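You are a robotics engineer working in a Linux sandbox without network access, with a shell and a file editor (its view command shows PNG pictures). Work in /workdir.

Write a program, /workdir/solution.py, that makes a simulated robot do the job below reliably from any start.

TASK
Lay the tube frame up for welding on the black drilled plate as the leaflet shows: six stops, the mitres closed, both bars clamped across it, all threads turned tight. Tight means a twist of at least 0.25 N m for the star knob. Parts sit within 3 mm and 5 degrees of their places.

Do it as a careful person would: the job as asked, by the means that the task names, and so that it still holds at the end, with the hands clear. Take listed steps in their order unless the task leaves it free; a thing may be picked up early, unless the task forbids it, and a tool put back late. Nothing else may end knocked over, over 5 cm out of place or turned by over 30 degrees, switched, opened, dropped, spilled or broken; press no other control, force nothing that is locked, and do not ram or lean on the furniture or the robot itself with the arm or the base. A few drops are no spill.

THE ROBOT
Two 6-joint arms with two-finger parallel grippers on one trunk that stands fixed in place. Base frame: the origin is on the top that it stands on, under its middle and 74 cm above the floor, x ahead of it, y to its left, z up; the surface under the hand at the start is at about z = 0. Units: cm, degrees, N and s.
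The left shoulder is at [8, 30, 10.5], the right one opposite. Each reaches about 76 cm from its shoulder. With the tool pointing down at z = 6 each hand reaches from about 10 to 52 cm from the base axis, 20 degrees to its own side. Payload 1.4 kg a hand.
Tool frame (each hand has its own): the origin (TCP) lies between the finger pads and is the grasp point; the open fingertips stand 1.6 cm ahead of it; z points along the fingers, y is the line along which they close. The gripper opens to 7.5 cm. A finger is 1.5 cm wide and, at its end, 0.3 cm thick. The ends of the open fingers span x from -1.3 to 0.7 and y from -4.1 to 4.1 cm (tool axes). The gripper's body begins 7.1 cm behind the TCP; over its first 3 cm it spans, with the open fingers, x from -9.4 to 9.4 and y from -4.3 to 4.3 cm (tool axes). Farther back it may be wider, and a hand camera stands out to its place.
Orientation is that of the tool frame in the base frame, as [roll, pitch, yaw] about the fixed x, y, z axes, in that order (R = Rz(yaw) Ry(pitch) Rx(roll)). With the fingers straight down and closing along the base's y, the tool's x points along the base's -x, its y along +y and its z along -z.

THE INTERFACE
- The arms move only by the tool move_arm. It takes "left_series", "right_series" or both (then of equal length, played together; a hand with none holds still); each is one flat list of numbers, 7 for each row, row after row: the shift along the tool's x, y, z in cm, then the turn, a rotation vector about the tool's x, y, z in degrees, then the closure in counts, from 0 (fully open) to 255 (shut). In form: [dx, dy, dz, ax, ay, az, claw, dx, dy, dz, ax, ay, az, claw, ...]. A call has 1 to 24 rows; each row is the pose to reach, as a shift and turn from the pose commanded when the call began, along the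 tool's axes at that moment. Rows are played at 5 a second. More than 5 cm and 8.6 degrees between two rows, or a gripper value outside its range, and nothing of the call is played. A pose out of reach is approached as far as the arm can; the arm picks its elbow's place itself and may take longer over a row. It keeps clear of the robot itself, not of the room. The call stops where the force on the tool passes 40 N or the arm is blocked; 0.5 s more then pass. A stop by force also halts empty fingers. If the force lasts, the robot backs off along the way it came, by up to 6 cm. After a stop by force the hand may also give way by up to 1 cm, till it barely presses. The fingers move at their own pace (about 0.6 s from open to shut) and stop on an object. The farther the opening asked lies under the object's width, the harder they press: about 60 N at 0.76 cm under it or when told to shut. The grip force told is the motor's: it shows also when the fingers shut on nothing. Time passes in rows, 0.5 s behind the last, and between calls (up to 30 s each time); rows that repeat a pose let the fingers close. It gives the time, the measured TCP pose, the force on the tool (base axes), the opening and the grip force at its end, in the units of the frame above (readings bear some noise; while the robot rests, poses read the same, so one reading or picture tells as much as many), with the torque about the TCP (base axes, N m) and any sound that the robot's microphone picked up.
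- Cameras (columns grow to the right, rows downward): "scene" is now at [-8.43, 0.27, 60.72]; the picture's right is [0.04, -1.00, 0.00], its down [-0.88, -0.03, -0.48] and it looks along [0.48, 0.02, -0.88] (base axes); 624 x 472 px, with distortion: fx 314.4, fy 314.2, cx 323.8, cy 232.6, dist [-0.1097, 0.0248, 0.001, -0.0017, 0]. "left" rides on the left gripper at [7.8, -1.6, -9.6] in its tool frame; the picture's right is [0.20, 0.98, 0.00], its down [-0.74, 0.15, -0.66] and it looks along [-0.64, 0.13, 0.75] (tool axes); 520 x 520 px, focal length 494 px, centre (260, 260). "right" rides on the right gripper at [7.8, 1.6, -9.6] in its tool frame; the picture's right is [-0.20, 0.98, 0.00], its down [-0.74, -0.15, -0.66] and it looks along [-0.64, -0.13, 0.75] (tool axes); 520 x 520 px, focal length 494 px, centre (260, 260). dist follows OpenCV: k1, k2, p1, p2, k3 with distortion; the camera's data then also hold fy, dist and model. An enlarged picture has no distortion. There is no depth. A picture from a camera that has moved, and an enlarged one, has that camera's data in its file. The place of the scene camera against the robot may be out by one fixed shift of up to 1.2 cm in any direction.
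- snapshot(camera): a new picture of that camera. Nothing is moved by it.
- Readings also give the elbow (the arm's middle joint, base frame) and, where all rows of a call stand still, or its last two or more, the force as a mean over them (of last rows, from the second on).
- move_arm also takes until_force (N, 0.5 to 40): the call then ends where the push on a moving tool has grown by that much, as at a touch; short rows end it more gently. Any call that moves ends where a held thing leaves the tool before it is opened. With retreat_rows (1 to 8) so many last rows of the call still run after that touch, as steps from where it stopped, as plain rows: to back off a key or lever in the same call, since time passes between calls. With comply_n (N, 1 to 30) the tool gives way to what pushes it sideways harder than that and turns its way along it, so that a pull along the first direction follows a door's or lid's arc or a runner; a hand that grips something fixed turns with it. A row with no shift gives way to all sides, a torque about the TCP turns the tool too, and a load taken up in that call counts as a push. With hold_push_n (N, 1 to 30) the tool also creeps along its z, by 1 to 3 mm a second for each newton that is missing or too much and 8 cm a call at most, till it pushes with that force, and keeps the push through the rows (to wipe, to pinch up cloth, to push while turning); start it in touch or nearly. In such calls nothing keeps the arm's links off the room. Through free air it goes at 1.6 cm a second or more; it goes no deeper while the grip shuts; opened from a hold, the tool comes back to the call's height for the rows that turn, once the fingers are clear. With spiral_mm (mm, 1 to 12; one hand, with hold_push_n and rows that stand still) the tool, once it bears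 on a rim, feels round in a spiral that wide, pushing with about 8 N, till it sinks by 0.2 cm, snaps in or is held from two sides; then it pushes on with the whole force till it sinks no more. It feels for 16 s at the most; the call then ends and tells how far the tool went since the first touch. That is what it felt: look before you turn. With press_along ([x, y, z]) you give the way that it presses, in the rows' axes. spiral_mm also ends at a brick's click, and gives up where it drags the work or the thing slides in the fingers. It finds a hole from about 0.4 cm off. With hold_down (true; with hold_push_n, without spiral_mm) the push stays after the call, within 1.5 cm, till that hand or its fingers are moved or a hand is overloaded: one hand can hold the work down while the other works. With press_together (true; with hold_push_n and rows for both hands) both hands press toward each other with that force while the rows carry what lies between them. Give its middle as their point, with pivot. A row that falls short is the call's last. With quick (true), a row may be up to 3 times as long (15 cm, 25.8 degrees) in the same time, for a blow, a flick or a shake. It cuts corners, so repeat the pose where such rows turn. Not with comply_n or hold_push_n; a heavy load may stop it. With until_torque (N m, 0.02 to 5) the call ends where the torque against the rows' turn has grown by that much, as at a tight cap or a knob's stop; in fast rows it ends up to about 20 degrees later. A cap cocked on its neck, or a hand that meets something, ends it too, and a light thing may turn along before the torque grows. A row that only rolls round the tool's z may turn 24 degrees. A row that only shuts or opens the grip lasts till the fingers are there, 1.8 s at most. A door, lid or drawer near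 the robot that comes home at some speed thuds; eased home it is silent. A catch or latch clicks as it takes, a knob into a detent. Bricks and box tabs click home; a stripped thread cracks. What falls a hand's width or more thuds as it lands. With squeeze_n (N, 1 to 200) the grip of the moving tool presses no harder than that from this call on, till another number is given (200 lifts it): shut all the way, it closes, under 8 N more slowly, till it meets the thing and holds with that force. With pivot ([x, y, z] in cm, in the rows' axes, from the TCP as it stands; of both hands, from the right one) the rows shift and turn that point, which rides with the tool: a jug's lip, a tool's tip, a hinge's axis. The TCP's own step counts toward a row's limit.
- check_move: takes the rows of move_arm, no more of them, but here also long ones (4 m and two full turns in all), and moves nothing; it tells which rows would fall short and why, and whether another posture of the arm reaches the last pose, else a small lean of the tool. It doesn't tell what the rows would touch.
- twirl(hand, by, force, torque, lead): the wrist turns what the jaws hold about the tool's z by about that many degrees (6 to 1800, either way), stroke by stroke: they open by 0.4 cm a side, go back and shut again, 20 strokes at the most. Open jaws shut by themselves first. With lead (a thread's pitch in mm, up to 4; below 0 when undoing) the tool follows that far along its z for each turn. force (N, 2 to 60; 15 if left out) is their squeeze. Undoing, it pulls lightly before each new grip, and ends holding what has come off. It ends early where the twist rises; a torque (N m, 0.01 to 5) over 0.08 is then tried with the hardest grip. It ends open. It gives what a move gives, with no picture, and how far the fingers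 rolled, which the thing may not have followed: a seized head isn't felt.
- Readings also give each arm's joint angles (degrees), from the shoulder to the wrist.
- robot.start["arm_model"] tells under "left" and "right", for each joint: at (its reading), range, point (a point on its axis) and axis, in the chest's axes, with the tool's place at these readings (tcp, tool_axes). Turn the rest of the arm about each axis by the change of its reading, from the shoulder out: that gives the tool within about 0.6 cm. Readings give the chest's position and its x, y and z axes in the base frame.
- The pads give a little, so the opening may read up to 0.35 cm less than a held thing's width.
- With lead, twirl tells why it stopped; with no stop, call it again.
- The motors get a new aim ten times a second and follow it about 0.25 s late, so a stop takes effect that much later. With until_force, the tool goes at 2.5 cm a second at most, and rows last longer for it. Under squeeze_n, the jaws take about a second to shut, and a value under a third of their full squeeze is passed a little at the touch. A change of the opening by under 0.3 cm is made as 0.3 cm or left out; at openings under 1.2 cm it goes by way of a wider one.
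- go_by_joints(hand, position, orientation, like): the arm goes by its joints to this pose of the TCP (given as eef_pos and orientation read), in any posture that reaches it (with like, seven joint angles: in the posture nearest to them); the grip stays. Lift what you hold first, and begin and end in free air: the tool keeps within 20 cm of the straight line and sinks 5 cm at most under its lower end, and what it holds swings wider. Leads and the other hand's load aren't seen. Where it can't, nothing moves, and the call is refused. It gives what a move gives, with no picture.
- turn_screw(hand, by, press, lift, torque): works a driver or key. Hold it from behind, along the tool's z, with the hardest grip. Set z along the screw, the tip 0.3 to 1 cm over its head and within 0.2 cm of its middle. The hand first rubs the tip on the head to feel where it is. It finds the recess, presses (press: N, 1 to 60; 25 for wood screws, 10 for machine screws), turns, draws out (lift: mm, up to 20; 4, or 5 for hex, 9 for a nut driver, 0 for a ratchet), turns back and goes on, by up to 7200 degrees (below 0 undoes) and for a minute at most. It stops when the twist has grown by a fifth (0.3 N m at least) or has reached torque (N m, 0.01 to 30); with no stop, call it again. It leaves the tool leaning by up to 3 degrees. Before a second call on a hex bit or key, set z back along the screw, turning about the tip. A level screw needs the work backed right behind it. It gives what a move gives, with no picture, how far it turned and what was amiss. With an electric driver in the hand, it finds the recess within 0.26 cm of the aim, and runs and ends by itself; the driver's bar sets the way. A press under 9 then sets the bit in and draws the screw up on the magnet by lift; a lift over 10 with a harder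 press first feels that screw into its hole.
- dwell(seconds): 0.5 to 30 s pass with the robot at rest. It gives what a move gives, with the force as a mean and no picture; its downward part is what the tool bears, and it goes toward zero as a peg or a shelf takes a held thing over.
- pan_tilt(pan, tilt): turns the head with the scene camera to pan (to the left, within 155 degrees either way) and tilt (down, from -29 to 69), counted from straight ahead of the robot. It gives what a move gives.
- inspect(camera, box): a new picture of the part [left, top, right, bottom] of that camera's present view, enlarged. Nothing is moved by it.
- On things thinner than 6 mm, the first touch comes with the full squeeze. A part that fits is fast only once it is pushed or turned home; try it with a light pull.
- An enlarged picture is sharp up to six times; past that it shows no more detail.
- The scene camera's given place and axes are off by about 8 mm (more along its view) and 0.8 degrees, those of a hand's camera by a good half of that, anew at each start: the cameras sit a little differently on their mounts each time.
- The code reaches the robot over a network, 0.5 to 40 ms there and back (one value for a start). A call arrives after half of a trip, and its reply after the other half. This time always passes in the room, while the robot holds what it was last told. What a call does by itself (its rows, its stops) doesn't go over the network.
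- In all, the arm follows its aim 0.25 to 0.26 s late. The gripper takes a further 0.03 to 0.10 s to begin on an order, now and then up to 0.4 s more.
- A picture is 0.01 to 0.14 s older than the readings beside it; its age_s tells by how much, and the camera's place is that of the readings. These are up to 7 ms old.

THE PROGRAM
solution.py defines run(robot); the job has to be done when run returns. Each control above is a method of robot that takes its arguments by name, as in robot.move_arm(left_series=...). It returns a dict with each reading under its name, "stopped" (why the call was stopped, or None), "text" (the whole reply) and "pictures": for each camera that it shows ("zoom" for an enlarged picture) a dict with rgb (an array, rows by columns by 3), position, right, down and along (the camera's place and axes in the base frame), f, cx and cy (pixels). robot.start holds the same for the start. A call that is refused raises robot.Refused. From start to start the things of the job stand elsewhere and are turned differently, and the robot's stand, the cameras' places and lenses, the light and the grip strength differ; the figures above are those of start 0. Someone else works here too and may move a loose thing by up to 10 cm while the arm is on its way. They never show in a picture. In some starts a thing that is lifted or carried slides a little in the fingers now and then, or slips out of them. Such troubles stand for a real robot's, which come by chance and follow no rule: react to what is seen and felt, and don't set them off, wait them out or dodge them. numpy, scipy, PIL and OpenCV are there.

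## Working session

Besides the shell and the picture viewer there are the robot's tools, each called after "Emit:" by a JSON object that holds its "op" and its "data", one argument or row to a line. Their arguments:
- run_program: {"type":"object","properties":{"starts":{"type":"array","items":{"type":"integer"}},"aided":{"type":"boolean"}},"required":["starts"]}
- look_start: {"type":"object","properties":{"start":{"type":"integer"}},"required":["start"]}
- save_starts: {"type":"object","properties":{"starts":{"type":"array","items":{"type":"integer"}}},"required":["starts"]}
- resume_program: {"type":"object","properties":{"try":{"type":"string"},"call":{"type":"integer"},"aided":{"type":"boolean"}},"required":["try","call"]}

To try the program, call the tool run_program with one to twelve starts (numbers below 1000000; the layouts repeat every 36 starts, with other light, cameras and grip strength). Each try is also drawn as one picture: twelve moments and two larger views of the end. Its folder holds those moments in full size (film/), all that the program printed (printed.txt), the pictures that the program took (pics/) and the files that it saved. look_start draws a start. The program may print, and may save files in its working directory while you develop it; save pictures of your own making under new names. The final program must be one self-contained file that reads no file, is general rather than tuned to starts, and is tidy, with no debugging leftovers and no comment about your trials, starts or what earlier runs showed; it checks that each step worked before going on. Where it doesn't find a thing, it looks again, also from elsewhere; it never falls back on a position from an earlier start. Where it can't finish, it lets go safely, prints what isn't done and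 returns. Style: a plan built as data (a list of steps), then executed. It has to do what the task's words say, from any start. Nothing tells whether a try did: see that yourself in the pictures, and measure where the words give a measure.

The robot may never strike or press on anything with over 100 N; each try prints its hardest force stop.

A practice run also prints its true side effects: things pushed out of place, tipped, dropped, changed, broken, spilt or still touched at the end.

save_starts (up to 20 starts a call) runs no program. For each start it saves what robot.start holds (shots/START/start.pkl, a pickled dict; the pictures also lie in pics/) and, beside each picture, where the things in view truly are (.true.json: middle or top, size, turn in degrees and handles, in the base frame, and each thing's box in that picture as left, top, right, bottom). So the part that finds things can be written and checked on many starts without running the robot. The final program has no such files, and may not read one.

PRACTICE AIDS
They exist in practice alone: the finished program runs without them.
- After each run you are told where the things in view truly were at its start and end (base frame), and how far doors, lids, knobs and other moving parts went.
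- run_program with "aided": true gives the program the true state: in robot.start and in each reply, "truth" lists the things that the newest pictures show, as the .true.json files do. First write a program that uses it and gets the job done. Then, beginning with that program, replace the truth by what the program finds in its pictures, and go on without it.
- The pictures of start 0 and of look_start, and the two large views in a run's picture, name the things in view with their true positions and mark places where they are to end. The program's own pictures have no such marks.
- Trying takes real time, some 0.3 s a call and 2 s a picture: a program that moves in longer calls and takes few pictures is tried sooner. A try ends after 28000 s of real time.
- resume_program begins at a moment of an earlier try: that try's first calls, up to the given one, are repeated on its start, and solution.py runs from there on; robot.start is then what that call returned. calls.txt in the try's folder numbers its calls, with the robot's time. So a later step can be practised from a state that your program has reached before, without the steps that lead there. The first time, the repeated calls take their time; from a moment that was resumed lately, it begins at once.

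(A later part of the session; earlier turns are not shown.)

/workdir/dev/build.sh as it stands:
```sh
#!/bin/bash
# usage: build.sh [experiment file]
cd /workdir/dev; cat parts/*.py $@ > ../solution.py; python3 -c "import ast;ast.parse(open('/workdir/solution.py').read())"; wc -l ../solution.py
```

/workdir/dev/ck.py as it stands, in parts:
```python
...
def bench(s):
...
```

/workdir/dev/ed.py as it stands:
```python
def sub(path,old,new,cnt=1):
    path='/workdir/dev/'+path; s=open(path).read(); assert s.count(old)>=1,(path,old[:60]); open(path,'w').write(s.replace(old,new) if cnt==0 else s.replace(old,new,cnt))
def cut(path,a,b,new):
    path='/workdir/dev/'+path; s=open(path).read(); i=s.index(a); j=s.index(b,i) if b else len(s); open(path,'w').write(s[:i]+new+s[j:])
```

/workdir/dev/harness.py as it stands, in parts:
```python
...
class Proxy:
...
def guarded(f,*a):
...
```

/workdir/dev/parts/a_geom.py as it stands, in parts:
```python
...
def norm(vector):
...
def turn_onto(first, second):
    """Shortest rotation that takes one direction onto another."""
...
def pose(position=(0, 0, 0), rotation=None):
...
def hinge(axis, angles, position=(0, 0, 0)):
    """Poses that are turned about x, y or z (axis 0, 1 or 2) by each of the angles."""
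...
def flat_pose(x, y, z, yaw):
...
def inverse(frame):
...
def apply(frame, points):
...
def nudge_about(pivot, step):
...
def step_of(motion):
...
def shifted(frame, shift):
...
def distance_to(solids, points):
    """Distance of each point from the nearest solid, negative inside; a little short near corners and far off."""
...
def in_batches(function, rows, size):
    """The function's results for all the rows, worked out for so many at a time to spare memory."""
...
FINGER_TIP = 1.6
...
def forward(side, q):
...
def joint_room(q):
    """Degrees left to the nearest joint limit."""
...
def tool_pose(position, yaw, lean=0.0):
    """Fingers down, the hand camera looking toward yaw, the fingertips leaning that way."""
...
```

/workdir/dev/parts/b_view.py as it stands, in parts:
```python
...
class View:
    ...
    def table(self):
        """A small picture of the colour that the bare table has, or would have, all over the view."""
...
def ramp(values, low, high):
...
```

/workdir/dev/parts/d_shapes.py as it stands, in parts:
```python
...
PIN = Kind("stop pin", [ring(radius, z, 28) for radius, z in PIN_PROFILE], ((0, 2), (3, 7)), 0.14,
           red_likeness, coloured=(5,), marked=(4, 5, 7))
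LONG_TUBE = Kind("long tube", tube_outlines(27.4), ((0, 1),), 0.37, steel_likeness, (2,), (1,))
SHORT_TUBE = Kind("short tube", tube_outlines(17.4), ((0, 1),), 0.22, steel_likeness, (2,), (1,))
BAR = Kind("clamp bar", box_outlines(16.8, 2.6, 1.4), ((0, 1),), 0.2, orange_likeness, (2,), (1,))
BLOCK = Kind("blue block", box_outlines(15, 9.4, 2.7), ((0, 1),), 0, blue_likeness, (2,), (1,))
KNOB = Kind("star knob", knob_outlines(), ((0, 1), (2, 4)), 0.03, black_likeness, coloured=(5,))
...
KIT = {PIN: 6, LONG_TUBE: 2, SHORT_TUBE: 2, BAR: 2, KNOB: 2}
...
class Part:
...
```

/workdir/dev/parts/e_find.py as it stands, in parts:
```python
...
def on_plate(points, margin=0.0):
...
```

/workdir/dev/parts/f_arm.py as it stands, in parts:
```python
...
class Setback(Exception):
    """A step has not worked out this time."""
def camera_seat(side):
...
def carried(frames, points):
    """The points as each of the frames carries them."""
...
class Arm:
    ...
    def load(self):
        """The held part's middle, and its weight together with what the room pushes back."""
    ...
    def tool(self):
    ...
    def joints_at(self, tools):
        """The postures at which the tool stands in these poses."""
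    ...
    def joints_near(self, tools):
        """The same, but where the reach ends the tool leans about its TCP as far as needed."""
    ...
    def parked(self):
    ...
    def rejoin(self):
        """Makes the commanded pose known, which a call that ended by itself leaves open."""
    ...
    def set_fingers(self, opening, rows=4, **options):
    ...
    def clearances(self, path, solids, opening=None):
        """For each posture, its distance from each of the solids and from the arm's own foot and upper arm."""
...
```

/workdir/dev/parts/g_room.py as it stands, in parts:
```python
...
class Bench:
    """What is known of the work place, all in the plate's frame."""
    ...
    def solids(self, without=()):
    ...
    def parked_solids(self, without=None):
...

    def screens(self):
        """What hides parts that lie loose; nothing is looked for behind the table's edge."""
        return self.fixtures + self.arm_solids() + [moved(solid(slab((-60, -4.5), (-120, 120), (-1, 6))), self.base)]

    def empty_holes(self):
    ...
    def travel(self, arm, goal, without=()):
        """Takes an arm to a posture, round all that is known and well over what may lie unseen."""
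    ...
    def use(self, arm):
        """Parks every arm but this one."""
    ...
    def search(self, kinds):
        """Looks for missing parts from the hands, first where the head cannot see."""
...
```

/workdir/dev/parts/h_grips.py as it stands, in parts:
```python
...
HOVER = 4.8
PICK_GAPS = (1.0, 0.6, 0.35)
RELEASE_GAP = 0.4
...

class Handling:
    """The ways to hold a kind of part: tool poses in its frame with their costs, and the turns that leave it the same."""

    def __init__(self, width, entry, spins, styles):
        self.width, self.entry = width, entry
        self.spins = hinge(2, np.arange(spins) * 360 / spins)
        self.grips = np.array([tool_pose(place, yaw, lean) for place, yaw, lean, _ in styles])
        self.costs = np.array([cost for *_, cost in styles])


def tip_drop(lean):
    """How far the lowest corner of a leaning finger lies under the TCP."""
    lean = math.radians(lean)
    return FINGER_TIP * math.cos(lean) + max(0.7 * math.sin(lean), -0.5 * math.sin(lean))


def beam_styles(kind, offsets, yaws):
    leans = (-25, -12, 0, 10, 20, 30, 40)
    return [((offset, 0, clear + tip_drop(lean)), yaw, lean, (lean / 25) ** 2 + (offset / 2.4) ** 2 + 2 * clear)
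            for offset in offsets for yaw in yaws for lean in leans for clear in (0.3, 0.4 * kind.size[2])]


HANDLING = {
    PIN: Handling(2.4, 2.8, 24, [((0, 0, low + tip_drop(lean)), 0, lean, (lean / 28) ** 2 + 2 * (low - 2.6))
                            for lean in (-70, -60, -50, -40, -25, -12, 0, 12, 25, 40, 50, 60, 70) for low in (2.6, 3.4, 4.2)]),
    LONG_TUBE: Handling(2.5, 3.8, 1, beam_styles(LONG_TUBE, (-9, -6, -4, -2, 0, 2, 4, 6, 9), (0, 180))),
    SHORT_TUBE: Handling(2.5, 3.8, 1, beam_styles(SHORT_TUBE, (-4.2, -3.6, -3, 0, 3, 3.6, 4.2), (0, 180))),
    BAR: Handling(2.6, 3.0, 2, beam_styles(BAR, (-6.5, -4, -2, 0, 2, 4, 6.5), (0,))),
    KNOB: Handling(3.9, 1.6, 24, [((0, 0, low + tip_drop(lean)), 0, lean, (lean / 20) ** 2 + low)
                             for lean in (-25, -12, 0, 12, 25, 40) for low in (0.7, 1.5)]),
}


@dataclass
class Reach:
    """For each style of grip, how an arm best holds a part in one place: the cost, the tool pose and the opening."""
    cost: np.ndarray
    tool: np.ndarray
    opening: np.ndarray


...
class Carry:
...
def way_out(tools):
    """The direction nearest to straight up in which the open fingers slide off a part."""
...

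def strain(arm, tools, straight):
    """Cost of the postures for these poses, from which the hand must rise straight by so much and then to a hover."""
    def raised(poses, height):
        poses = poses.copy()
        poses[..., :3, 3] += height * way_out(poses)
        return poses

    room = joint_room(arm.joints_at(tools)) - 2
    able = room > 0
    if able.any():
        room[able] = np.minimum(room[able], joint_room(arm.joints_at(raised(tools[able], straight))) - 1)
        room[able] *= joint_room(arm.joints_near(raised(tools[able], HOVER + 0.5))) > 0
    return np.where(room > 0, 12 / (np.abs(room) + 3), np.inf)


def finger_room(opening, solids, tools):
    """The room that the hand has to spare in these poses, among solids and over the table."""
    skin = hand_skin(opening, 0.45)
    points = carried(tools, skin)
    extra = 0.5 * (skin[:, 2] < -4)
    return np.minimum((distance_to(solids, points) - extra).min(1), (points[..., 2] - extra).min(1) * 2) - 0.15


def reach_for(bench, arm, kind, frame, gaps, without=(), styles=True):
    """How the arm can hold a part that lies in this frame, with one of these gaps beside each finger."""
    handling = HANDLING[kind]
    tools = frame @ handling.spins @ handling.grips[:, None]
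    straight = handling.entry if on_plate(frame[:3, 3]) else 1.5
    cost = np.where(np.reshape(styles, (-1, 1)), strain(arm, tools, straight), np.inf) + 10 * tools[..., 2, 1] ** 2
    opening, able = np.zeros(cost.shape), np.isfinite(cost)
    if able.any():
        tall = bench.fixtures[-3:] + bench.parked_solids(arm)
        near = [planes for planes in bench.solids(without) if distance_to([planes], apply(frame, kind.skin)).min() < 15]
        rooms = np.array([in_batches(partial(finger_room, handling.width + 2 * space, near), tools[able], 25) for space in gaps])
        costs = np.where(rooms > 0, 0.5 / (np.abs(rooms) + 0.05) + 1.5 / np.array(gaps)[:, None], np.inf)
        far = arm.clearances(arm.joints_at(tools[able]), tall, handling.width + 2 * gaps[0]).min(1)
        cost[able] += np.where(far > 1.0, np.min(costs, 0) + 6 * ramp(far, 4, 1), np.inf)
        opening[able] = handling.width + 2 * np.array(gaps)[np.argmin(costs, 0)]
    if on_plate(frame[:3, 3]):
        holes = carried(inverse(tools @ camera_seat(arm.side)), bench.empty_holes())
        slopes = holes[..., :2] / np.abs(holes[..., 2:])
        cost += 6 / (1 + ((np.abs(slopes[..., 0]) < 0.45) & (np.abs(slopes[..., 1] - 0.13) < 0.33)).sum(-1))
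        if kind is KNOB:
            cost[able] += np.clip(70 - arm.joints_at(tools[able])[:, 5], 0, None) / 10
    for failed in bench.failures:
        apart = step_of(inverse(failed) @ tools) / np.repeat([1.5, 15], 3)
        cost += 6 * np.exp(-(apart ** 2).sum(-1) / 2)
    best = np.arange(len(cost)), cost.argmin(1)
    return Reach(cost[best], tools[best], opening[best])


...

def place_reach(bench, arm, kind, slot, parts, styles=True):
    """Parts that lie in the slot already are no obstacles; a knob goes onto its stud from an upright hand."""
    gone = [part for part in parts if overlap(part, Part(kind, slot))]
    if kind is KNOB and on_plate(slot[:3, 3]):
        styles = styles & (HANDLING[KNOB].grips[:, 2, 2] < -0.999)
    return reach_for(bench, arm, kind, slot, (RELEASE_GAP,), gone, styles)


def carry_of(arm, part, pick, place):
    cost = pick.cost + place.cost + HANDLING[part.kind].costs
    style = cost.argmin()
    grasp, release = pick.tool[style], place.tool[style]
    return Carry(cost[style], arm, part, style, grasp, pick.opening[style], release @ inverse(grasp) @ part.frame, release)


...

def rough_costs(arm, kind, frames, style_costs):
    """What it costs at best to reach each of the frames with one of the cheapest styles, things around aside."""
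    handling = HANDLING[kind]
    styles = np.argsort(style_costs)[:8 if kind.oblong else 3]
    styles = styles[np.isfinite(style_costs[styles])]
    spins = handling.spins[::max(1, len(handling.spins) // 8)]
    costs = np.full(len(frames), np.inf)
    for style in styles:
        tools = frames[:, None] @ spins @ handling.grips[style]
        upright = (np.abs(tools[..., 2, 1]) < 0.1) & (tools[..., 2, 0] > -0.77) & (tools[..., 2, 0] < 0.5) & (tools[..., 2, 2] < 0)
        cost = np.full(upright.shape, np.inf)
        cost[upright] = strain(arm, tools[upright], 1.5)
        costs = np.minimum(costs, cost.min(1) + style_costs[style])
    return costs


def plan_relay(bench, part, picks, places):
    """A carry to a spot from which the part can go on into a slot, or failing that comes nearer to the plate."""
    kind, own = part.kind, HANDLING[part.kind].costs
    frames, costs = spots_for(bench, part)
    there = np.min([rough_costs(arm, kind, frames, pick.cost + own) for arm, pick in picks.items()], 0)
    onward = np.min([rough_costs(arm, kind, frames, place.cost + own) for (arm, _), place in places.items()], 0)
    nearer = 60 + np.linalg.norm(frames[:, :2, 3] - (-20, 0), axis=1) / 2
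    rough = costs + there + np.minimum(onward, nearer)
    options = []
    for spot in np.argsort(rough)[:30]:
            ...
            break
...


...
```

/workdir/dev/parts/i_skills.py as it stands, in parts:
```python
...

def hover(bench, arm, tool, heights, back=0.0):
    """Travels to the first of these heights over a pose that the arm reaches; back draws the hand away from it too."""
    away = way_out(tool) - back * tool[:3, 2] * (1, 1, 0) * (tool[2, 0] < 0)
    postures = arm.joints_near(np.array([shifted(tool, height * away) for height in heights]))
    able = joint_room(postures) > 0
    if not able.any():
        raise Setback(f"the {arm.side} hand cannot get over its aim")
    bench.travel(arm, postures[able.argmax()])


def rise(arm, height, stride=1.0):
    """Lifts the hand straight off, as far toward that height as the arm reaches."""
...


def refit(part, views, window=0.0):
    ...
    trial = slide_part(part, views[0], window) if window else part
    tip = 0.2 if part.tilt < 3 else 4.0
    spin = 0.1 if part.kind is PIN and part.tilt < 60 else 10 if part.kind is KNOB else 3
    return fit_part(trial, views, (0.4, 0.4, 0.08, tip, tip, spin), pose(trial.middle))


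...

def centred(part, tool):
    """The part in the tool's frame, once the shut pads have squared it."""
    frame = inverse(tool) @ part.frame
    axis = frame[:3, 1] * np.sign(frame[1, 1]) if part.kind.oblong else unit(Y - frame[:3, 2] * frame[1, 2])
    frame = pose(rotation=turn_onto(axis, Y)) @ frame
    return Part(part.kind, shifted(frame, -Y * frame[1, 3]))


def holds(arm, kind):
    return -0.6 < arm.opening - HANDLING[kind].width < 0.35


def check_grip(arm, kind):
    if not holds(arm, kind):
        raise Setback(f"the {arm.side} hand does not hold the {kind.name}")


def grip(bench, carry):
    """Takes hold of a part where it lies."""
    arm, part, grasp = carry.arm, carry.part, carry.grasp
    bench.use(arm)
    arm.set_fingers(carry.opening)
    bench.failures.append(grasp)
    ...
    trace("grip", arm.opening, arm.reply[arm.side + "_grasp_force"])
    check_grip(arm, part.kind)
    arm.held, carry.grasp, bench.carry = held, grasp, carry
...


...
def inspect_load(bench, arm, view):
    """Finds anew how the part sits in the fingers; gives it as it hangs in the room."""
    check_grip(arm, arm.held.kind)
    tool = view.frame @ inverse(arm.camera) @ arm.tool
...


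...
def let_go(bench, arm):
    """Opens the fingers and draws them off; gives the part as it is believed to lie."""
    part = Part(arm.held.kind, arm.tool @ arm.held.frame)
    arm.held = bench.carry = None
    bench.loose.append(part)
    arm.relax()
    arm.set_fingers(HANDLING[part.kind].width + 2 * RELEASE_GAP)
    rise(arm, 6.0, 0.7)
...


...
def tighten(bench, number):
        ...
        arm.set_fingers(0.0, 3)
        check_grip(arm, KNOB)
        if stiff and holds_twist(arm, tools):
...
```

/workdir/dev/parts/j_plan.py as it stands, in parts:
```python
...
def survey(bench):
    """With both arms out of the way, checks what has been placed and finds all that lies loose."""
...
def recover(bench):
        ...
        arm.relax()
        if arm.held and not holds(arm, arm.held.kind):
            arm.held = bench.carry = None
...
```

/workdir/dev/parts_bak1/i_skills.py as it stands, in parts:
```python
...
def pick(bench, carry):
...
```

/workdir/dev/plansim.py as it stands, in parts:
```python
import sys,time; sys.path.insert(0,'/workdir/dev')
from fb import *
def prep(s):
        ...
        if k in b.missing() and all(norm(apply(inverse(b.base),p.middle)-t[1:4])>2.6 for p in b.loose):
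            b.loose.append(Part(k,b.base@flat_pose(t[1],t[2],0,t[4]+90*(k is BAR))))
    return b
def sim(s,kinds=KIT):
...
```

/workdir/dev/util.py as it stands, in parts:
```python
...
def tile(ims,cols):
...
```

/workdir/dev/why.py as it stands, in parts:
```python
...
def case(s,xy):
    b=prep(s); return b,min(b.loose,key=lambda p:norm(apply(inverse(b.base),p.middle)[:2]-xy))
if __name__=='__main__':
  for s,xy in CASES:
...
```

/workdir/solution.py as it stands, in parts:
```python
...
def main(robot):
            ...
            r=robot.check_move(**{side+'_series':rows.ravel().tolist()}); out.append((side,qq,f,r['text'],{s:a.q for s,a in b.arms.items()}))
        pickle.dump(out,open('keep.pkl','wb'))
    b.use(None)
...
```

```bash
cd /workdir/dev; python3 - <<'E'
from ed import *
cut('parts/h_grips.py','class Handling','@dataclass\nclass Reach','''class Handling:
    """The ways to hold a kind of part: tool poses in its frame with their costs, and the turns that leave it the same."""

    def __init__(self, width, entry, spins, styles):
        self.width, self.entry = width, entry
        self.spins = hinge(2, np.arange(spins) * 360 / spins)
        self.grips, self.costs = (np.array(column) for column in zip(*styles))


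def tip_drop(lean):
    """How far the lowest corner of a leaning finger lies under the TCP."""
    lean = math.radians(lean)
    return FINGER_TIP * math.cos(lean) + max(0.7 * math.sin(lean), -0.5 * math.sin(lean))


def beam_styles(kind, offsets, yaws):
    return [(tool_pose((offset, 0, clear + tip_drop(lean)), yaw, lean), (lean / 25) ** 2 + (offset / 2.4) ** 2 + 2 * clear)
            for offset in offsets for yaw in yaws for lean in (-25, -12, 0, 10, 20, 30, 40) for clear in (0.3, 0.4 * kind.size[2])]


def round_styles(leans, lows):
    return [(tool_pose((0, 0, low + tip_drop(lean)), 0, lean), (lean / 25) ** 2 + 1.5 * (low - lows[0]))
            for lean in leans for low in lows]


def lying_styles():
    """Grips with the fingertips, which keep off the table beside a lying pin: across its head, or by its two ends."""
    styles = [(hinge(0, side, PIN.middle) @ tool_pose(0.85 * Z, 0), 6.0) for side in (-90, 90)]
    for lean in (-120, -105, -90, -75, -60, -52, -46, -42, 58, 63, 70, 80, 90, 105, 120):
        slant = lean - math.copysign(90, lean)
        back = (tip_drop(slant) - 0.9) / math.cos(math.radians(slant))
        styles.append((tool_pose(4.0 * Z, 0, lean) @ pose(-back * Z), 4.0))
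    return styles


HANDLING = {
    PIN: Handling(2.4, 2.8, 24, round_styles((-40, -25, -12, 0, 12, 25, 33, 40, 50, 60), (2.6, 3.4, 4.2)) + lying_styles()),
    LONG_TUBE: Handling(2.5, 3.8, 1, beam_styles(LONG_TUBE, (-9, -6, -4, -2, 0, 2, 4, 6, 9), (0, 180))),
    SHORT_TUBE: Handling(2.5, 3.8, 1, beam_styles(SHORT_TUBE, (-4.2, -3.6, -3, 0, 3, 3.6, 4.2), (0, 180))),
    BAR: Handling(2.6, 3.0, 2, beam_styles(BAR, (-6.5, -4, -2, 0, 2, 4, 6.5), (0,))),
    KNOB: Handling(3.9, 1.6, 24, round_styles((-25, -12, 0, 12, 25, 33, 40), (0.7, 1.5))),
}


def span(kind, grips):
    """The width between the pads, for tool poses in the part's frame."""
    return np.where(np.abs(grips[..., 2, 1]) > 0.7, kind.size[2], HANDLING[kind].width)


''')
cut('parts/h_grips.py','def reach_for','def place_reach','''def reach_for(bench, arm, kind, frame, gaps, without=(), styles=True, skew=0.0):
    """How the arm can hold a part that lies in this frame, with one of these gaps beside each finger.

    With skew the hand leans sideways by so many degrees, and tips the part as it shuts.
    """
    handling, gaps = HANDLING[kind], np.array(gaps)
    tools = frame @ handling.spins @ nudge_about(pose(1.6 * kind.middle), skew * np.eye(6)[3]) @ handling.grips[:, None]
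    widths = np.broadcast_to(span(kind, handling.grips)[:, None] + abs(skew) / 20, tools.shape[:2])
    cost, opening = np.full(widths.shape, np.inf), np.zeros(widths.shape)
    able = np.reshape(styles, (-1, 1)) & over_table(tools)
    cost[able] = strain(arm, tools[able], handling.entry if on_plate(frame[:3, 3]) else 1.5) + 10 * tools[able][:, 2, 1] ** 2
    for width in np.unique(widths[np.isfinite(cost)]):
        able = np.isfinite(cost) & (widths == width)
        near = [planes for planes in bench.solids(without) if distance_to([planes], apply(frame, kind.skin)).min() < 15]
        rooms = np.array([in_batches(partial(finger_room, width + 2 * space, near), tools[able], 25) for space in gaps])
        costs = np.where(rooms > 0, 0.5 / (np.abs(rooms) + 0.05) + 1.5 / gaps[:, None], np.inf)
        cost[able] += costs.min(0) + abs(skew) / 5
        opening[able] = width + 2 * gaps[costs.argmin(0)]
    able = np.isfinite(cost)
    if able.any():
        far = np.min([arm.clearances(arm.joints_near(raised(tools[able], height)), bench.tall_solids(arm), opening.max()).min(1)
                      for height in (0, HOVER)], 0)
        cost[able] += np.where(far > 0.2, 5 * ramp(far, 4, 1) + 8 * ramp(far, 1.5, 0.2), np.inf)
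    if on_plate(frame[:3, 3]):
        holes = carried(inverse(tools @ camera_seat(arm.side)), bench.empty_holes())
        slopes = holes[..., :2] / np.abs(holes[..., 2:])
        cost += 6 / (1 + ((np.abs(slopes[..., 0]) < 0.45) & (np.abs(slopes[..., 1] - 0.13) < 0.33)).sum(-1))
        if kind is KNOB:
            cost[able] += np.clip(70 - arm.joints_at(tools[able])[:, 5], 0, None) / 10
    for failed in bench.failures:
        apart = step_of(inverse(failed) @ tools) / np.repeat([1.5, 15], 3)
        cost += 6 * np.exp(-(apart ** 2).sum(-1) / 2)
    best = np.arange(len(cost)), cost.argmin(1)
    return Reach(cost[best], tools[best], opening[best])


def pick_reach(bench, arm, part):
    """A part that is in hand already can only be held as it is; a pin in a tight spot may be taken askew."""
    carry, count = bench.carry, len(HANDLING[part.kind].grips)
    if carry and carry.part is part:
        cost = np.where((np.arange(count) == carry.style) & (arm is carry.arm), 0.0, np.inf)
        return Reach(cost, np.tile(carry.grasp, (count, 1, 1)), np.full(count, carry.opening))
    reach = reach_for(bench, arm, part.kind, part.frame, PICK_GAPS, [part])
    if part.kind is PIN and part.tilt < 45 and not on_plate(part.middle) and reach.cost.min() > 9:
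        for skew in (-24, -12, 12, 24):
            other = reach_for(bench, arm, PIN, part.frame, PICK_GAPS, [part], -HANDLING[PIN].grips[:, 2, 2] > 0.8, skew)
            better = other.cost < reach.cost
            for mine, theirs in zip(vars(reach).values(), vars(other).values()):
                mine[better] = theirs[better]
    return reach


''')
cut('parts/h_grips.py','def strain','def finger_room','''def raised(tools, height):
    tools = tools.copy()
    tools[..., :3, 3] += height * way_out(tools)
    return tools


def over_table(tools):
    """Whether the fingertips, the rails and the camera all keep over the table."""
    corners = np.array([(0.7, 0, FINGER_TIP), (-0.5, 0, FINGER_TIP), (-9.4, 0, -4.3), (9.6, 0, -9.2)])
    return (carried(tools, corners)[..., 2].min(-1) > 0.1) & (np.abs(tools[..., 2, 1]) < 0.6)


def strain(arm, tools, straight):
    """Cost of the postures for these poses, from which the hand must rise straight by so much and then to a hover."""
    room = joint_room(arm.joints_at(tools)) - 2
    able = room > 0
    if able.any():
        room[able] = np.minimum(room[able], joint_room(arm.joints_at(raised(tools[able], straight))) - 1)
        room[able] *= joint_room(arm.joints_near(raised(tools[able], HOVER + 0.5))) > 0
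    return np.where(room > 0, 12 / (np.abs(room) + 3), np.inf)


''')
sub('parts/h_grips.py','''    grasp, release = pick.tool[style], place.tool[style]
    return Carry(cost[style], arm, part, style, grasp, pick.opening[style], release @ inverse(grasp) @ part.frame, release)''',
'''    slot = place.tool[style] @ inverse(HANDLING[part.kind].grips[style])
    return Carry(cost[style], arm, part, style, pick.tool[style], pick.opening[style], slot, place.tool[style])''')
cut('parts/h_grips.py','def rough_costs','def plan_relay','''def rough_costs(arm, kind, frames, style_costs):
    """What it costs at best to reach each of the frames with one of the cheapest styles, things around aside."""
    handling = HANDLING[kind]
    spins = handling.spins[::max(1, len(handling.spins) // 8)]
    costs, tries = np.full(len(frames), np.inf), np.zeros(len(frames))
    for style in np.argsort(style_costs)[:np.isfinite(style_costs).sum()]:
        tools = frames[:, None] @ spins @ handling.grips[style]
        able = over_table(tools) & (np.abs(tools[..., 2, 1]) < 0.1) & (tries < (8 if kind.oblong else 3))[:, None]
        cost = np.full(able.shape, np.inf)
        cost[able] = strain(arm, tools[able], 1.5)
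        costs, tries = np.minimum(costs, cost.min(1) + style_costs[style]), tries + able.any(1)
    return costs


''')
sub('parts/g_room.py','''    def screens(self):''','''    def tall_solids(self, arm):
        """The head's stand, the leaflet and the other arm when it is parked."""
        return self.fixtures[-3:] + self.parked_solids(arm)

    def screens(self):''')
cut('parts/i_skills.py','def hover','def rise','''def hover(bench, arm, tool, heights, back=0.0):
    """Travels to the first of these heights over a pose where the arm has room; back draws the hand away from it too."""
    aways = [way_out(tool) - share * back * tool[:3, 2] * (1, 1, 0) * (tool[2, 0] < 0) for share in (1, 0)]
    postures = arm.joints_near(np.array([shifted(tool, height * away) for away in aways for height in heights]))
    postures = postures[joint_room(postures) > 0]
    if not len(postures):
        raise Setback(f"the {arm.side} hand cannot get over its aim")
    bench.travel(arm, postures[np.minimum(arm.clearances(postures, bench.tall_solids(arm)).min(1), 1.5).argmax()])


''')
sub('parts/i_skills.py','''    tip = 0.2 if part.tilt < 3 else 4.0
    spin = 0.1 if part.kind is PIN and part.tilt < 60 else 10 if part.kind is KNOB else 3''','''    tip = 4.0 if 3 < part.tilt < 85 else 0.2
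    spin = 0.1 if part.kind is PIN and part.tilt < 60 else 3 if part.kind.oblong else 10''')
cut('parts/i_skills.py','def centred','def grip','''def centred(part, tool):
    """The part in the tool's frame, once the shut pads have squared it."""
    frame = inverse(tool) @ part.frame
    across = frame[:3, 2] if abs(frame[1, 2]) > 0.7 else frame[:3, 1] if part.kind.oblong else Y - frame[:3, 2] * frame[1, 2]
    frame = pose(rotation=turn_onto(across * np.sign(across[1]), Y)) @ frame
    return Part(part.kind, shifted(frame, -Y * apply(frame, part.kind.middle)[1]))


def width_of(held):
    return float(span(held.kind, inverse(held.frame)))


def holds(arm, held):
    return -0.6 < arm.opening - width_of(held) < 0.35


def check_grip(arm, held):
    if not holds(arm, held):
        raise Setback(f"the {arm.side} hand does not hold the {held.kind.name}")


''')
sub('parts/i_skills.py','check_grip(arm, part.kind)','check_grip(arm, held)')
sub('parts/i_skills.py','check_grip(arm, arm.held.kind)','check_grip(arm, arm.held)')
sub('parts/i_skills.py','check_grip(arm, KNOB)','check_grip(arm, centred(knob, arm.tool))')
sub('parts/i_skills.py','''    part = Part(arm.held.kind, arm.tool @ arm.held.frame)
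    arm.held = bench.carry = None''','''    part, width = Part(arm.held.kind, arm.tool @ arm.held.frame), width_of(arm.held)
    arm.held = bench.carry = None''')
sub('parts/i_skills.py','arm.set_fingers(HANDLING[part.kind].width + 2 * RELEASE_GAP)','arm.set_fingers(width + 2 * RELEASE_GAP)')
sub('parts/j_plan.py','holds(arm, arm.held.kind)','holds(arm, arm.held)')
sub('plansim.py',"b.loose.append(Part(k,b.base@flat_pose(t[1],t[2],0,t[4]+90*(k is BAR))))","f=b.base@flat_pose(t[1],t[2],0,t[4]+90*(k is BAR))\n            if k is KNOB and 12<f[0,3]<14.7 and abs(f[1,3])<17: f[0,3]=14.7\n            b.loose.append(Part(k,f))")
sub('plansim.py',"""{c.cost:.0f}\"""","""{c.cost:.0f}"+(f"(s{c.style},y{np.degrees(np.arcsin(c.grasp[2,1])):.0f},t{Part(k,c.slot).tilt:.0f})" if k is PIN and (c.style>29 or abs(c.grasp[2,1])>0.1) else '')""")
sub('plansim.py',"sim(s)\n","sim(s,[k for k in KIT if k.name[:4] in os.environ.get('K',k.name)])\n")
sub('plansim.py',"import sys,time;","import sys,time,os;")
E
export OMP_NUM_THREADS=1 OPENBLAS_NUM_THREADS=1; export K=stop,star; (timeout 570 python3 plansim.py 3 12 16 19 22 25 9 14 > /tmp/ps1.txt 2>&1 &  timeout 570 python3 plansim.py 17 18 24 28 30 31 20 11 > /tmp/ps2.txt 2>&1; wait); cat /tmp/ps1.txt /tmp/ps2.txt
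```

```text
3: | st r8 r9 r9 l9 r9 STUCK[(15.0, -33.0, 90)] | st r8 r9 25s
12: | st r8 r9 r9 r9 r9 r10 | st r*18 r8 r*27 r8 22s
16: | st r8 l9 r9 r10 r15(s40,y0,t0) r25(s7,y12,t0) | st r8 r9 30s
19: | st r9 r10 r10 l10 l14 r19(s7,y12,t0) | st r9 r9 52s
22: | st r8 r9 r9 r10 r11 r22(s8,y12,t0) | st r8 r*17 r8 26s
25: | st r9 r9 l12 r12(s40,y-0,t0) r17(s11,y-12,t0) STUCK[(14.0, -32.0, 0)] | st r9 r*17 r8 34s
9: | st r8 r8 l9 r9 r10 r11 | st r8 r*17 r9 24s
14: | st r8 r8 l9 r9 l10 r12 | st r9 l12 24s
17: | st r8 r8 r9 r10 l10 r*37(s31,y-0,t90) l15(s41,y-0,t0) | st r9 r11 25s
18: | st r8 r9 l9 r9 r10 l*45(s35,y0,t90) l26(s40,y-0,t0) | st r8 r*17 l9 27s
24: | st l9 r9 l9 l9 r11 r*46(s46,y-0,t90) r27(s40,y0,t0) | st l10 l26 27s
28: | st r8 r9 l9 r9 r10 r13(s41,y0,t0) | st r11 r13 19s
30: | st r8 l8 r9 l10 l10 r*35(s45,y0,t90) r16(s42,y0,t0) | st r*16 l8 r*16 l8 36s
31: | st r8 r8 l8 r9 r11 r20 | st r8 r9 25s
20: | st r8 r8 l9 r9 l11 l13 | st r9 r11 39s
11: | st r8 r9 r9 r9 r12(s40,y-0,t0) r17(s8,y12,t0) | st r9 r*17 r9 18s
```

```bash
cd /workdir/dev; cat > why2.py <<'E'
import sys; sys.path.insert(0,'/workdir/dev')
from why import *
def why2(b,p,skews=(0,),n=6):
    h=HANDLING[p.kind]; b.loose=[q for q in b.loose if q is p or q.kind is not p.kind]
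    for a in b.arms.values():
        res=[]
        for skew in skews:
            tools=p.frame@h.spins@nudge_about(pose(1.6*p.kind.middle),skew*np.eye(6)[3])@h.grips[:,None]; st=np.broadcast_to(np.arange(len(h.grips))[:,None],tools.shape[:2])
            ok=over_table(tools); T=tools[ok]; st=st[ok]; jr=joint_room(a.joints_at(T)); T,st,jr=T[jr>0],st[jr>0],jr[jr>0]
            for t,s,j in zip(T,st,jr):
                w=float(span(p.kind,h.grips[s]))+abs(skew)/20
                cl=[a.clearances(a.joints_near(raised(t[None],hh)),b.tall_solids(a),w+0.7)[0] for hh in (0,HOVER)]
                if min(cl[0])<-1.5: continue
                room=finger_room(w+0.7,b.solids([p]),t[None])[0]
                res.append((min(room*3,cl[0].min(),(j-2)/5),skew,s,a.joints_at(t).round(),round(float(room),2),[(round(float(c.min()),1),int(c.argmin())) for c in cl],np.isfinite(strain(a,t[None],1.5))[0]))
        print(a.side)
        for r in sorted(res,key=lambda r:-r[0])[:n]: print('  ',*r[1:])
if __name__=='__main__':
    b,p=case(25,(14,-32)); why2(b,p,(0,-12,12,-24,24,-33,33),10)
    b,p=case(3,(15,-33)); why2(b,p,(0,),10)
E
export OMP_NUM_THREADS=1 OPENBLAS_NUM_THREADS=1; python3 why2.py
```

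```text
left
   -33 11 [-76.  60.  36.  51. -11.  73.] 1.0 [(0.3, 8), (0.9, 8)] True
   -24 8 [-77.  63.  30.  60.  -8. 100.] 0.79 [(0.1, 9), (0.8, 8)] True
   -33 14 [-77.  58.  39.  47.  -7.  61.] 1.49 [(0.0, 8), (1.2, 8)] True
   -33 20 [-75.  59.  40.  38. -22.  27.] 1.72 [(-0.1, 8), (1.7, 8)] True
   -33 26 [-72.  60.  44.  28. -40.   9.] 0.66 [(-0.1, 8), (1.8, 8)] True
   -33 8 [-78.  49.  59.  35.  -6.  99.] 0.42 [(-0.1, 8), (0.5, 8)] True
   -33 23 [-74.  61.  38.  37. -30.  16.] 1.17 [(-0.1, 8), (1.7, 8)] True
   -33 17 [-76.  61.  35.  44. -16.  37.] 1.66 [(-0.2, 8), (1.5, 8)] True
   -33 23 [-76.  50.  59.  21. -18.  29.] 1.9 [(-0.2, 8), (1.7, 8)] True
   -33 26 [-74.  49.  65.  10. -27.  22.] 1.41 [(-0.2, 8), (1.7, 8)] True
right
   33 11 [-13.  -5. 134.  82.  13.  70.] 0.68 [(0.3, 13), (1.6, 13)] True
   -33 11 [-15.  -5. 134.  82. -12. -70.] 1.33 [(0.2, 13), (1.6, 13)] True
   24 8 [-16.  -9. 135.  78.  10.  44.] 0.51 [(0.2, 13), (1.0, 13)] True
   -24 8 [-11.  -8. 135.  78. -10. -45.] 0.52 [(0.2, 13), (1.0, 13)] True
   -33 14 [-12.  -7. 134.  84. -15. -85.] 1.31 [(0.2, 13), (2.4, 13)] False
   24 8 [ -7.  -8. 135.  78.   7.  50.] 0.43 [(0.2, 13), (1.0, 13)] True
   -24 8 [-20.  -8. 135.  78.  -7. -51.] 0.79 [(0.2, 13), (1.0, 13)] True
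   33 14 [ -7.  -7. 134.  85.  12.  90.] 1.31 [(0.2, 13), (2.4, 13)] False
   33 14 [-15.  -7. 134.  84.  15.  85.] 1.37 [(0.2, 13), (2.4, 13)] False
   -33 8 [-24.  -1. 133.  82.  -7. -63.] 0.17 [(0.2, 12), (1.5, 13)] True
left
   0 30 [-80.  56.  53.  24.  -6.  -6.] 0.19 [(-1.1, 8), (-1.0, 8)] True
right
   0 30 [-50. -18. 147.  61.   9. -38.] 0.53 [(-0.3, 13), (-0.7, 13)] True
   0 30 [-36. -33. 151.  61.  -0. -52.] 0.74 [(-1.4, 13), (-1.1, 13)] True
   0 33 [-21.  -6. 141.  64.   8.  26.] -0.9 [(-1.3, 13), (-0.6, 13)] True
   0 30 [-57.  -0. 143.  63.  15. -28.] -1.09 [(-0.1, 12), (-0.2, 13)] True
   0 35 [-55. -17. 148.  66.  29.  57.] -1.22 [(-1.3, 12), (0.6, 13)] True
   0 34 [-41.  -8. 143.  65.  22.  47.] -1.22 [(-0.3, 12), (1.1, 13)] True
   0 32 [ -6.   7. 136.  66.  -4.   7.] -1.79 [(-1.3, 13), (-0.8, 13)] True
   0 33 [-31.   4. 137.  68.  16.  41.] -1.81 [(0.3, 13), (2.1, 13)] True
   0 32 [-15.  10. 134.  68.   4.  22.] -1.92 [(-0.7, 13), (-0.1, 13)] True
   0 32 [  3.   7. 137.  66. -12.  -9.] -1.98 [(-1.4, 13), (-1.0, 13)] True
```

```bash
cd /workdir/dev; cat > expK.py <<'E'
def main(robot):
    b=Bench(robot); survey(b); out=[]
    p=min([p for p in b.loose if p.kind is PIN],key=lambda p:norm(apply(inverse(b.base),p.middle)[:2]-(14,-32))); h=HANDLING[PIN]
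    for side in ('right','left'):
        a=b.arms[side]; b.use(a); res=[]
        for skew in ((0,-12,12,-24,24,-33,33) if p.tilt<45 else (0,)):
            tools=p.frame@h.spins@nudge_about(pose(1.6*p.kind.middle),skew*np.eye(6)[3])@h.grips[:,None]; st=np.broadcast_to(np.arange(len(h.grips))[:,None],tools.shape[:2])
            ok=over_table(tools); T=tools[ok]; st=st[ok]; jr=joint_room(a.joints_at(T)); T,st=T[jr>2],st[jr>2]
            for s in np.unique(st):
                w=float(span(PIN,h.grips[s]))+abs(skew)/20+0.7; t=T[st==s]
                cl=a.clearances(a.joints_at(t),b.tall_solids(a),w).min(1); room=finger_room(w,[x for q in b.loose if q.kind is BLOCK for x in q.solids]+b.fixtures,t)
                res+=[(c,skew,s,q,w,r) for c,q,r in zip(cl,a.joints_at(t),room) if r>(0 if p.tilt<45 else -1) and c>-2.5]
        res=sorted(res,key=lambda r:-r[0])[:200]; res=res[::max(1,len(res)//50)]
        texts=[[] for r in res]
        for where in ('parked','near'):
            if where=='near':
                b.travel(a,a.joints_at(b.base@(tool_pose((26,-30,16),0,0) if side=='right' else tool_pose((20,-18,18),-75,40))))
            if a.aim is None: a.rejoin()
            for r,tx in zip(res,texts):
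                rows=step_of(inverse(a.aim)@forward(side,np.linspace(a.q,r[3],2 if where=='parked' else 5)[1:])); rows=np.column_stack([rows,np.full(len(rows),round(255*(1-r[4]/7.5)))])
                tx.append(robot.check_move(**{side+'_series':rows.ravel().tolist()})['text'])
        out+=[(side,*r,*tx) for r,tx in zip(res,texts)]
        pickle.dump(out,open('keep.pkl','wb'))
    b.use(None)
def run(robot): guarded(main,Proxy(robot))
E
./build.sh harness.py expK.py
```

```text
2558 ../solution.py
```

Emit:
{"op": "run_program", "data": {
  "starts": [25,3],
  "aided": true
}}

```text
start 25: the program ran to its end; ended at 117 s after 240 calls; force stops 0; side effects: none; picture: runs/033_start25/film.png
truly, at the start (base frame, cm): stop pin middle [49.0, -49.1, 2.7], turned -74.0 degrees; stop pin middle [20.6, -39.0, 2.7], turned 56.0 degrees; stop pin middle [13.7, -31.5, 2.7], turned 136.0 degrees; stop pin middle [18.1, -54.2, 2.7], turned -165.0 degrees; stop pin middle [16.2, -23.6, 2.7], turned -120.0 degrees; stop pin middle [51.8, -74.4, 2.7], turned -8.0 degrees; long mitred tube middle [25.1, -8.0, 1.3], turned 18.0 degrees; long mitred tube middle [31.3, 2.4, 1.3], turned -6.0 degrees; short mitred tube middle [20.0, 10.6, 1.3], turned -1.0 degrees; short mitred tube middle [25.3, 22.7, 1.3], turned 68.0 degrees; orange clamp bar middle [34.0, -67.6, 0.7], turned -90.0 degrees; orange clamp bar middle [32.0, -72.9, 0.7], turned -98.0 degrees; star knob middle [20.8, -80.1, 1.5], turned -145.0 degrees; star knob middle [42.2, -58.3, 1.5], turned 14.0 degrees
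truly, at the end (base frame, cm): stop pin middle [49.0, -49.1, 2.7], turned -74.0 degrees; stop pin middle [20.6, -39.0, 2.7], turned 56.0 degrees; stop pin middle [13.7, -31.5, 2.7], turned 136.0 degrees; stop pin middle [18.1, -54.2, 2.7], turned -165.0 degrees; stop pin middle [16.2, -23.6, 2.7], turned -120.0 degrees; stop pin middle [51.8, -74.4, 2.7], turned -8.0 degrees; long mitred tube middle [25.1, -8.0, 1.3], turned 18.0 degrees; long mitred tube middle [31.3, 2.4, 1.3], turned -6.0 degrees; short mitred tube middle [20.0, 10.6, 1.3], turned -1.0 degrees; short mitred tube middle [25.3, 22.7, 1.3], turned 68.0 degrees; orange clamp bar middle [34.0, -67.6, 0.7], turned -90.0 degrees; orange clamp bar middle [32.0, -72.9, 0.7], turned -98.0 degrees; star knob middle [20.8, -80.1, 1.5], turned -145.0 degrees; star knob middle [42.2, -58.3, 1.5], turned 14.0 degrees
234s cpu 50 [('insp', 24, 29, 0), ('go_b', 2, 15, 0), ('move', 14, 63, 295), ('chec', 200, 78, 500)]

start 3: the program ran to its end; ended at 112 s after 66 calls; force stops 0; side effects: none; picture: runs/033_start3/film.png
truly, at the start (base frame, cm): stop pin middle [15.4, -18.9, 2.7], turned 11.0 degrees; stop pin middle [30.6, -48.3, 2.7], turned -16.0 degrees; stop pin middle [18.4, -9.8, 2.7], turned -12.0 degrees; stop pin middle [26.2, -28.6, 2.7], turned -148.0 degrees; stop pin middle [48.5, -41.1, 2.7], turned -135.0 degrees; stop pin middle [14.6, -32.6, 1.2], turned 92.0 degrees; long mitred tube middle [37.0, 14.5, 1.3], turned -3.0 degrees; long mitred tube middle [32.9, 19.8, 1.3], turned -3.0 degrees; short mitred tube middle [38.1, 27.2, 1.3], turned 6.0 degrees; short mitred tube middle [32.3, 37.2, 1.3], turned 162.0 degrees; orange clamp bar middle [42.6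, -58.5, 0.7], turned 94.0 degrees; orange clamp bar middle [16.8, -47.1, 0.7], turned -143.0 degrees; star knob middle [28.0, -61.1, 1.5], turned -27.0 degrees; star knob middle [37.1, -46.8, 1.5], turned -131.0 degrees
truly, at the end (base frame, cm): stop pin middle [15.4, -18.9, 2.7], turned 11.0 degrees; stop pin middle [30.6, -48.3, 2.7], turned -16.0 degrees; stop pin middle [18.4, -9.8, 2.7], turned -12.0 degrees; stop pin middle [26.2, -28.6, 2.7], turned -148.0 degrees; stop pin middle [48.5, -41.1, 2.7], turned -135.0 degrees; stop pin middle [14.6, -32.6, 1.2], turned 92.0 degrees; long mitred tube middle [37.0, 14.5, 1.3], turned -3.0 degrees; long mitred tube middle [32.9, 19.8, 1.3], turned -3.0 degrees; short mitred tube middle [38.1, 27.2, 1.3], turned 6.0 degrees; short mitred tube middle [32.3, 37.2, 1.3], turned 162.0 degrees; orange clamp bar middle [42.6, -58.5, 0.7], turned 94.0 degrees; orange clamp bar middle [16.8, -47.1, 0.7], turned -143.0 degrees; star knob middle [28.0, -61.1, 1.5], turned -27.0 degrees; star knob middle [37.1, -46.8, 1.5], turned -131.0 degrees
182s cpu 44 [('insp', 24, 30, 0), ('go_b', 2, 17, 0), ('move', 14, 68, 298), ('chec', 26, 24, 65)]
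```

```bash
cd /workdir/dev; python3 - <<'E'
import pickle,re,collections,numpy as np
for s in (25,3):
    o=pickle.load(open(f'/workdir/runs/033_start{s}/keep.pkl','rb'))
    print(collections.Counter(re.sub(r'[-\d.]+','N',x[7])[:300] for x in o).most_common(6))
    def k(t): 
        m=re.search(r'short by ([\d.]+)',t)
        return 'OK' if 'every' in t else ('no' if 'no clear' in t else 'other')+m.group(1)
    for side in ('right','left'):
        print(s,side,' | '.join(f'{x[1]:.1f} k{x[2]} s{x[3]}'+(f' r{x[6]:.1f}' if s==3 else '')+f' {k(x[7])[:2]} {k(x[8])}' for x in o if x[0]==side))
E
```

```text
[('left hand would fall short: row N (row N: joint N at its end (N is at the shoulder); short by N cm and N degrees; no clear posture reaches the last pose from here)', 19), ('right hand would fall short: row N (row N: joint N at its end (N is at the shoulder); short by N cm and N degrees; no clear posture reaches the last pose from here)', 17), ("right hand would fall short: row N (row N: the arm would meet the robot's body; short by N cm and N degrees; no clear posture reaches the last pose from here)", 16), ('left hand would fall short: row N (row N: joint N at its end (N is at the shoulder); short by N cm and N degrees; no clear posture reaches the last pose from here; it does with the tool turned by [N, N, N] degrees about the base axes)', 16), ('left hand would fall short: row N (row N: joint N at its end (N is at the shoulder); short by N cm and N degrees; another posture of the arm reaches the last pose)', 15), ("right hand would fall short: row N (row N: the arm would meet the robot's body; short by N cm and N degrees; no clear posture reaches the last pose from here; it does with the tool turned by [N, N, N] degrees about the base axes)", 8)]
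25 right 0.3 k-24 s7 ot OK | 0.2 k33 s14 no no2.1 | 0.2 k-24 s8 no no1.1 | 0.2 k-33 s11 no no0.8 | 0.1 k-33 s11 no no2.0 | -0.0 k24 s8 no no1.8 | -0.1 k33 s14 no no2.1 | -0.1 k33 s10 no no1.8 | -0.1 k-33 s10 ot OK | -0.1 k-33 s11 ot OK | -0.2 k24 s11 no no1.6 | -0.2 k-33 s10 no OK | -0.2 k-24 s11 no no1.3 | -0.2 k33 s10 no OK | -0.2 k-24 s7 no no1.9 | -0.2 k24 s14 no no2.7 | -0.3 k-12 s8 no no1.6 | -0.3 k33 s14 no no1.0 | -0.3 k-24 s17 no no3.1 | -0.3 k-24 s11 no no0.4 | -0.3 k24 s17 no no2.8 | -0.3 k33 s14 ot OK | -0.4 k24 s14 no no2.3 | -0.4 k24 s11 no no2.5 | -0.4 k-12 s7 no OK | -0.4 k-24 s9 no no1.8 | -0.4 k-24 s9 no no0.5 | -0.4 k33 s13 no no1.4 | -0.4 k24 s9 no no0.7 | -0.5 k24 s16 no no3.2 | -0.5 k-24 s11 no no3.0 | -0.5 k-12 s6 ot OK | -0.5 k33 s12 no no2.6 | -0.5 k-24 s10 ot OK | -0.5 k24 s14 no no2.9 | -0.5 k-33 s4 no no1.3 | -0.6 k-24 s15 no no3.8 | -0.6 k33 s13 no no0.7 | -0.6 k-24 s10 no no3.4 | -0.6 k-33 s5 no no1.6 | -0.6 k-33 s16 no no2.1 | -0.6 k12 s11 no no2.1 | -0.6 k24 s10 no no2.8 | -0.6 k-24 s4 no no1.5 | -0.6 k12 s7 no no2.0 | -0.7 k-12 s11 no no2.2 | -0.7 k33 s12 no no2.7 | -0.7 k-24 s18 no no3.7 | -0.7 k33 s16 no no2.1 | -0.7 k24 s11 no no2.9
25 left 0.3 k-33 s11 ot OK | -0.1 k-33 s26 no OK | -0.2 k-33 s23 ot OK | -0.3 k-24 s23 no no0.7 | -0.3 k-24 s26 no OK | -0.3 k-24 s7 ot OK | -0.4 k-12 s40 no no1.5 | -0.4 k-33 s17 ot OK | -0.5 k-24 s25 no no1.7 | -0.5 k-33 s22 ot OK | -0.6 k-12 s29 no no1.4 | -0.7 k-12 s40 no no1.6 | -0.7 k-24 s24 no no2.3 | -0.7 k-33 s25 ot OK | -0.8 k-33 s11 ot OK | -0.8 k-33 s20 ot OK | -0.8 k-24 s24 no no2.0 | -0.9 k-12 s25 no no1.8 | -1.0 k-33 s12 ot OK | -1.1 k0 s29 no no1.7 | -1.1 k-33 s26 ot OK | -1.1 k-24 s20 ot OK | -1.2 k-33 s23 ot OK | -1.3 k-24 s15 ot OK | -1.4 k-24 s23 ot OK | -1.4 k-24 s18 no no0.9 | -1.5 k-33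 s21 no OK | -1.6 k0 s26 no no2.0 | -1.6 k-33 s20 no no0.8 | -1.6 k0 s22 no no2.1 | -1.7 k33 s20 ot OK | -1.7 k0 s26 no no2.6 | -1.7 k-24 s21 no no2.0 | -1.7 k-24 s26 no no1.2 | -1.8 k-33 s9 no no1.1 | -1.8 k0 s21 no no3.1 | -1.9 k-12 s23 no no1.3 | -2.0 k-24 s18 no OK | -2.1 k-24 s22 no no0.6 | -2.1 k-33 s19 no no1.5 | -2.2 k33 s20 no no0.3 | -2.2 k-33 s16 no no2.3 | -2.3 k-33 s26 no no2.9 | -2.3 k-24 s26 no no1.4 | -2.3 k0 s24 no no4.3 | -2.3 k12 s23 no no2.1 | -2.4 k12 s21 no no3.4 | -2.4 k-12 s26 no no3.0 | -2.4 k0 s23 no no3.4 | -2.4 k12 s21 no no2.6
[("right hand would fall short: row N (row N: the arm would meet the robot's body; short by N cm and N degrees; no clear posture reaches the last pose from here; it does with the tool turned by [N, N, N] degrees about the base axes)", 9), ('right hand would fall short: row N (row N: joint N at its end (N is at the shoulder); short by N cm and N degrees; no clear posture reaches the last pose from here; it does with the tool turned by [N, N, N] degrees about the base axes)', 3), ('left hand would fall short: row N (row N: joint N at its end (N is at the shoulder); short by N cm and N degrees; no clear posture reaches the last pose from here; it does with the tool turned by [N, N, N] degrees about the base axes)', 1)]
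3 right -0.1 k0 s30 r0.4 no no0.3 | -0.3 k0 s30 r0.5 no no1.1 | -1.3 k0 s33 r-0.9 no no3.8 | -1.4 k0 s30 r0.7 no no3.2 | -1.5 k0 s30 r0.4 no no4.9 | -1.5 k0 s31 r-0.2 no no3.6 | -1.6 k0 s31 r0.4 no no4.5 | -1.8 k0 s31 r0.5 no no0.7 | -1.8 k0 s31 r0.7 no no0.8 | -2.0 k0 s34 r-0.5 no no1.2 | -2.1 k0 s30 r0.2 no no0.9 | -2.5 k0 s35 r-0.5 no no2.6
3 left -1.1 k0 s30 r0.2 no no1.2
```

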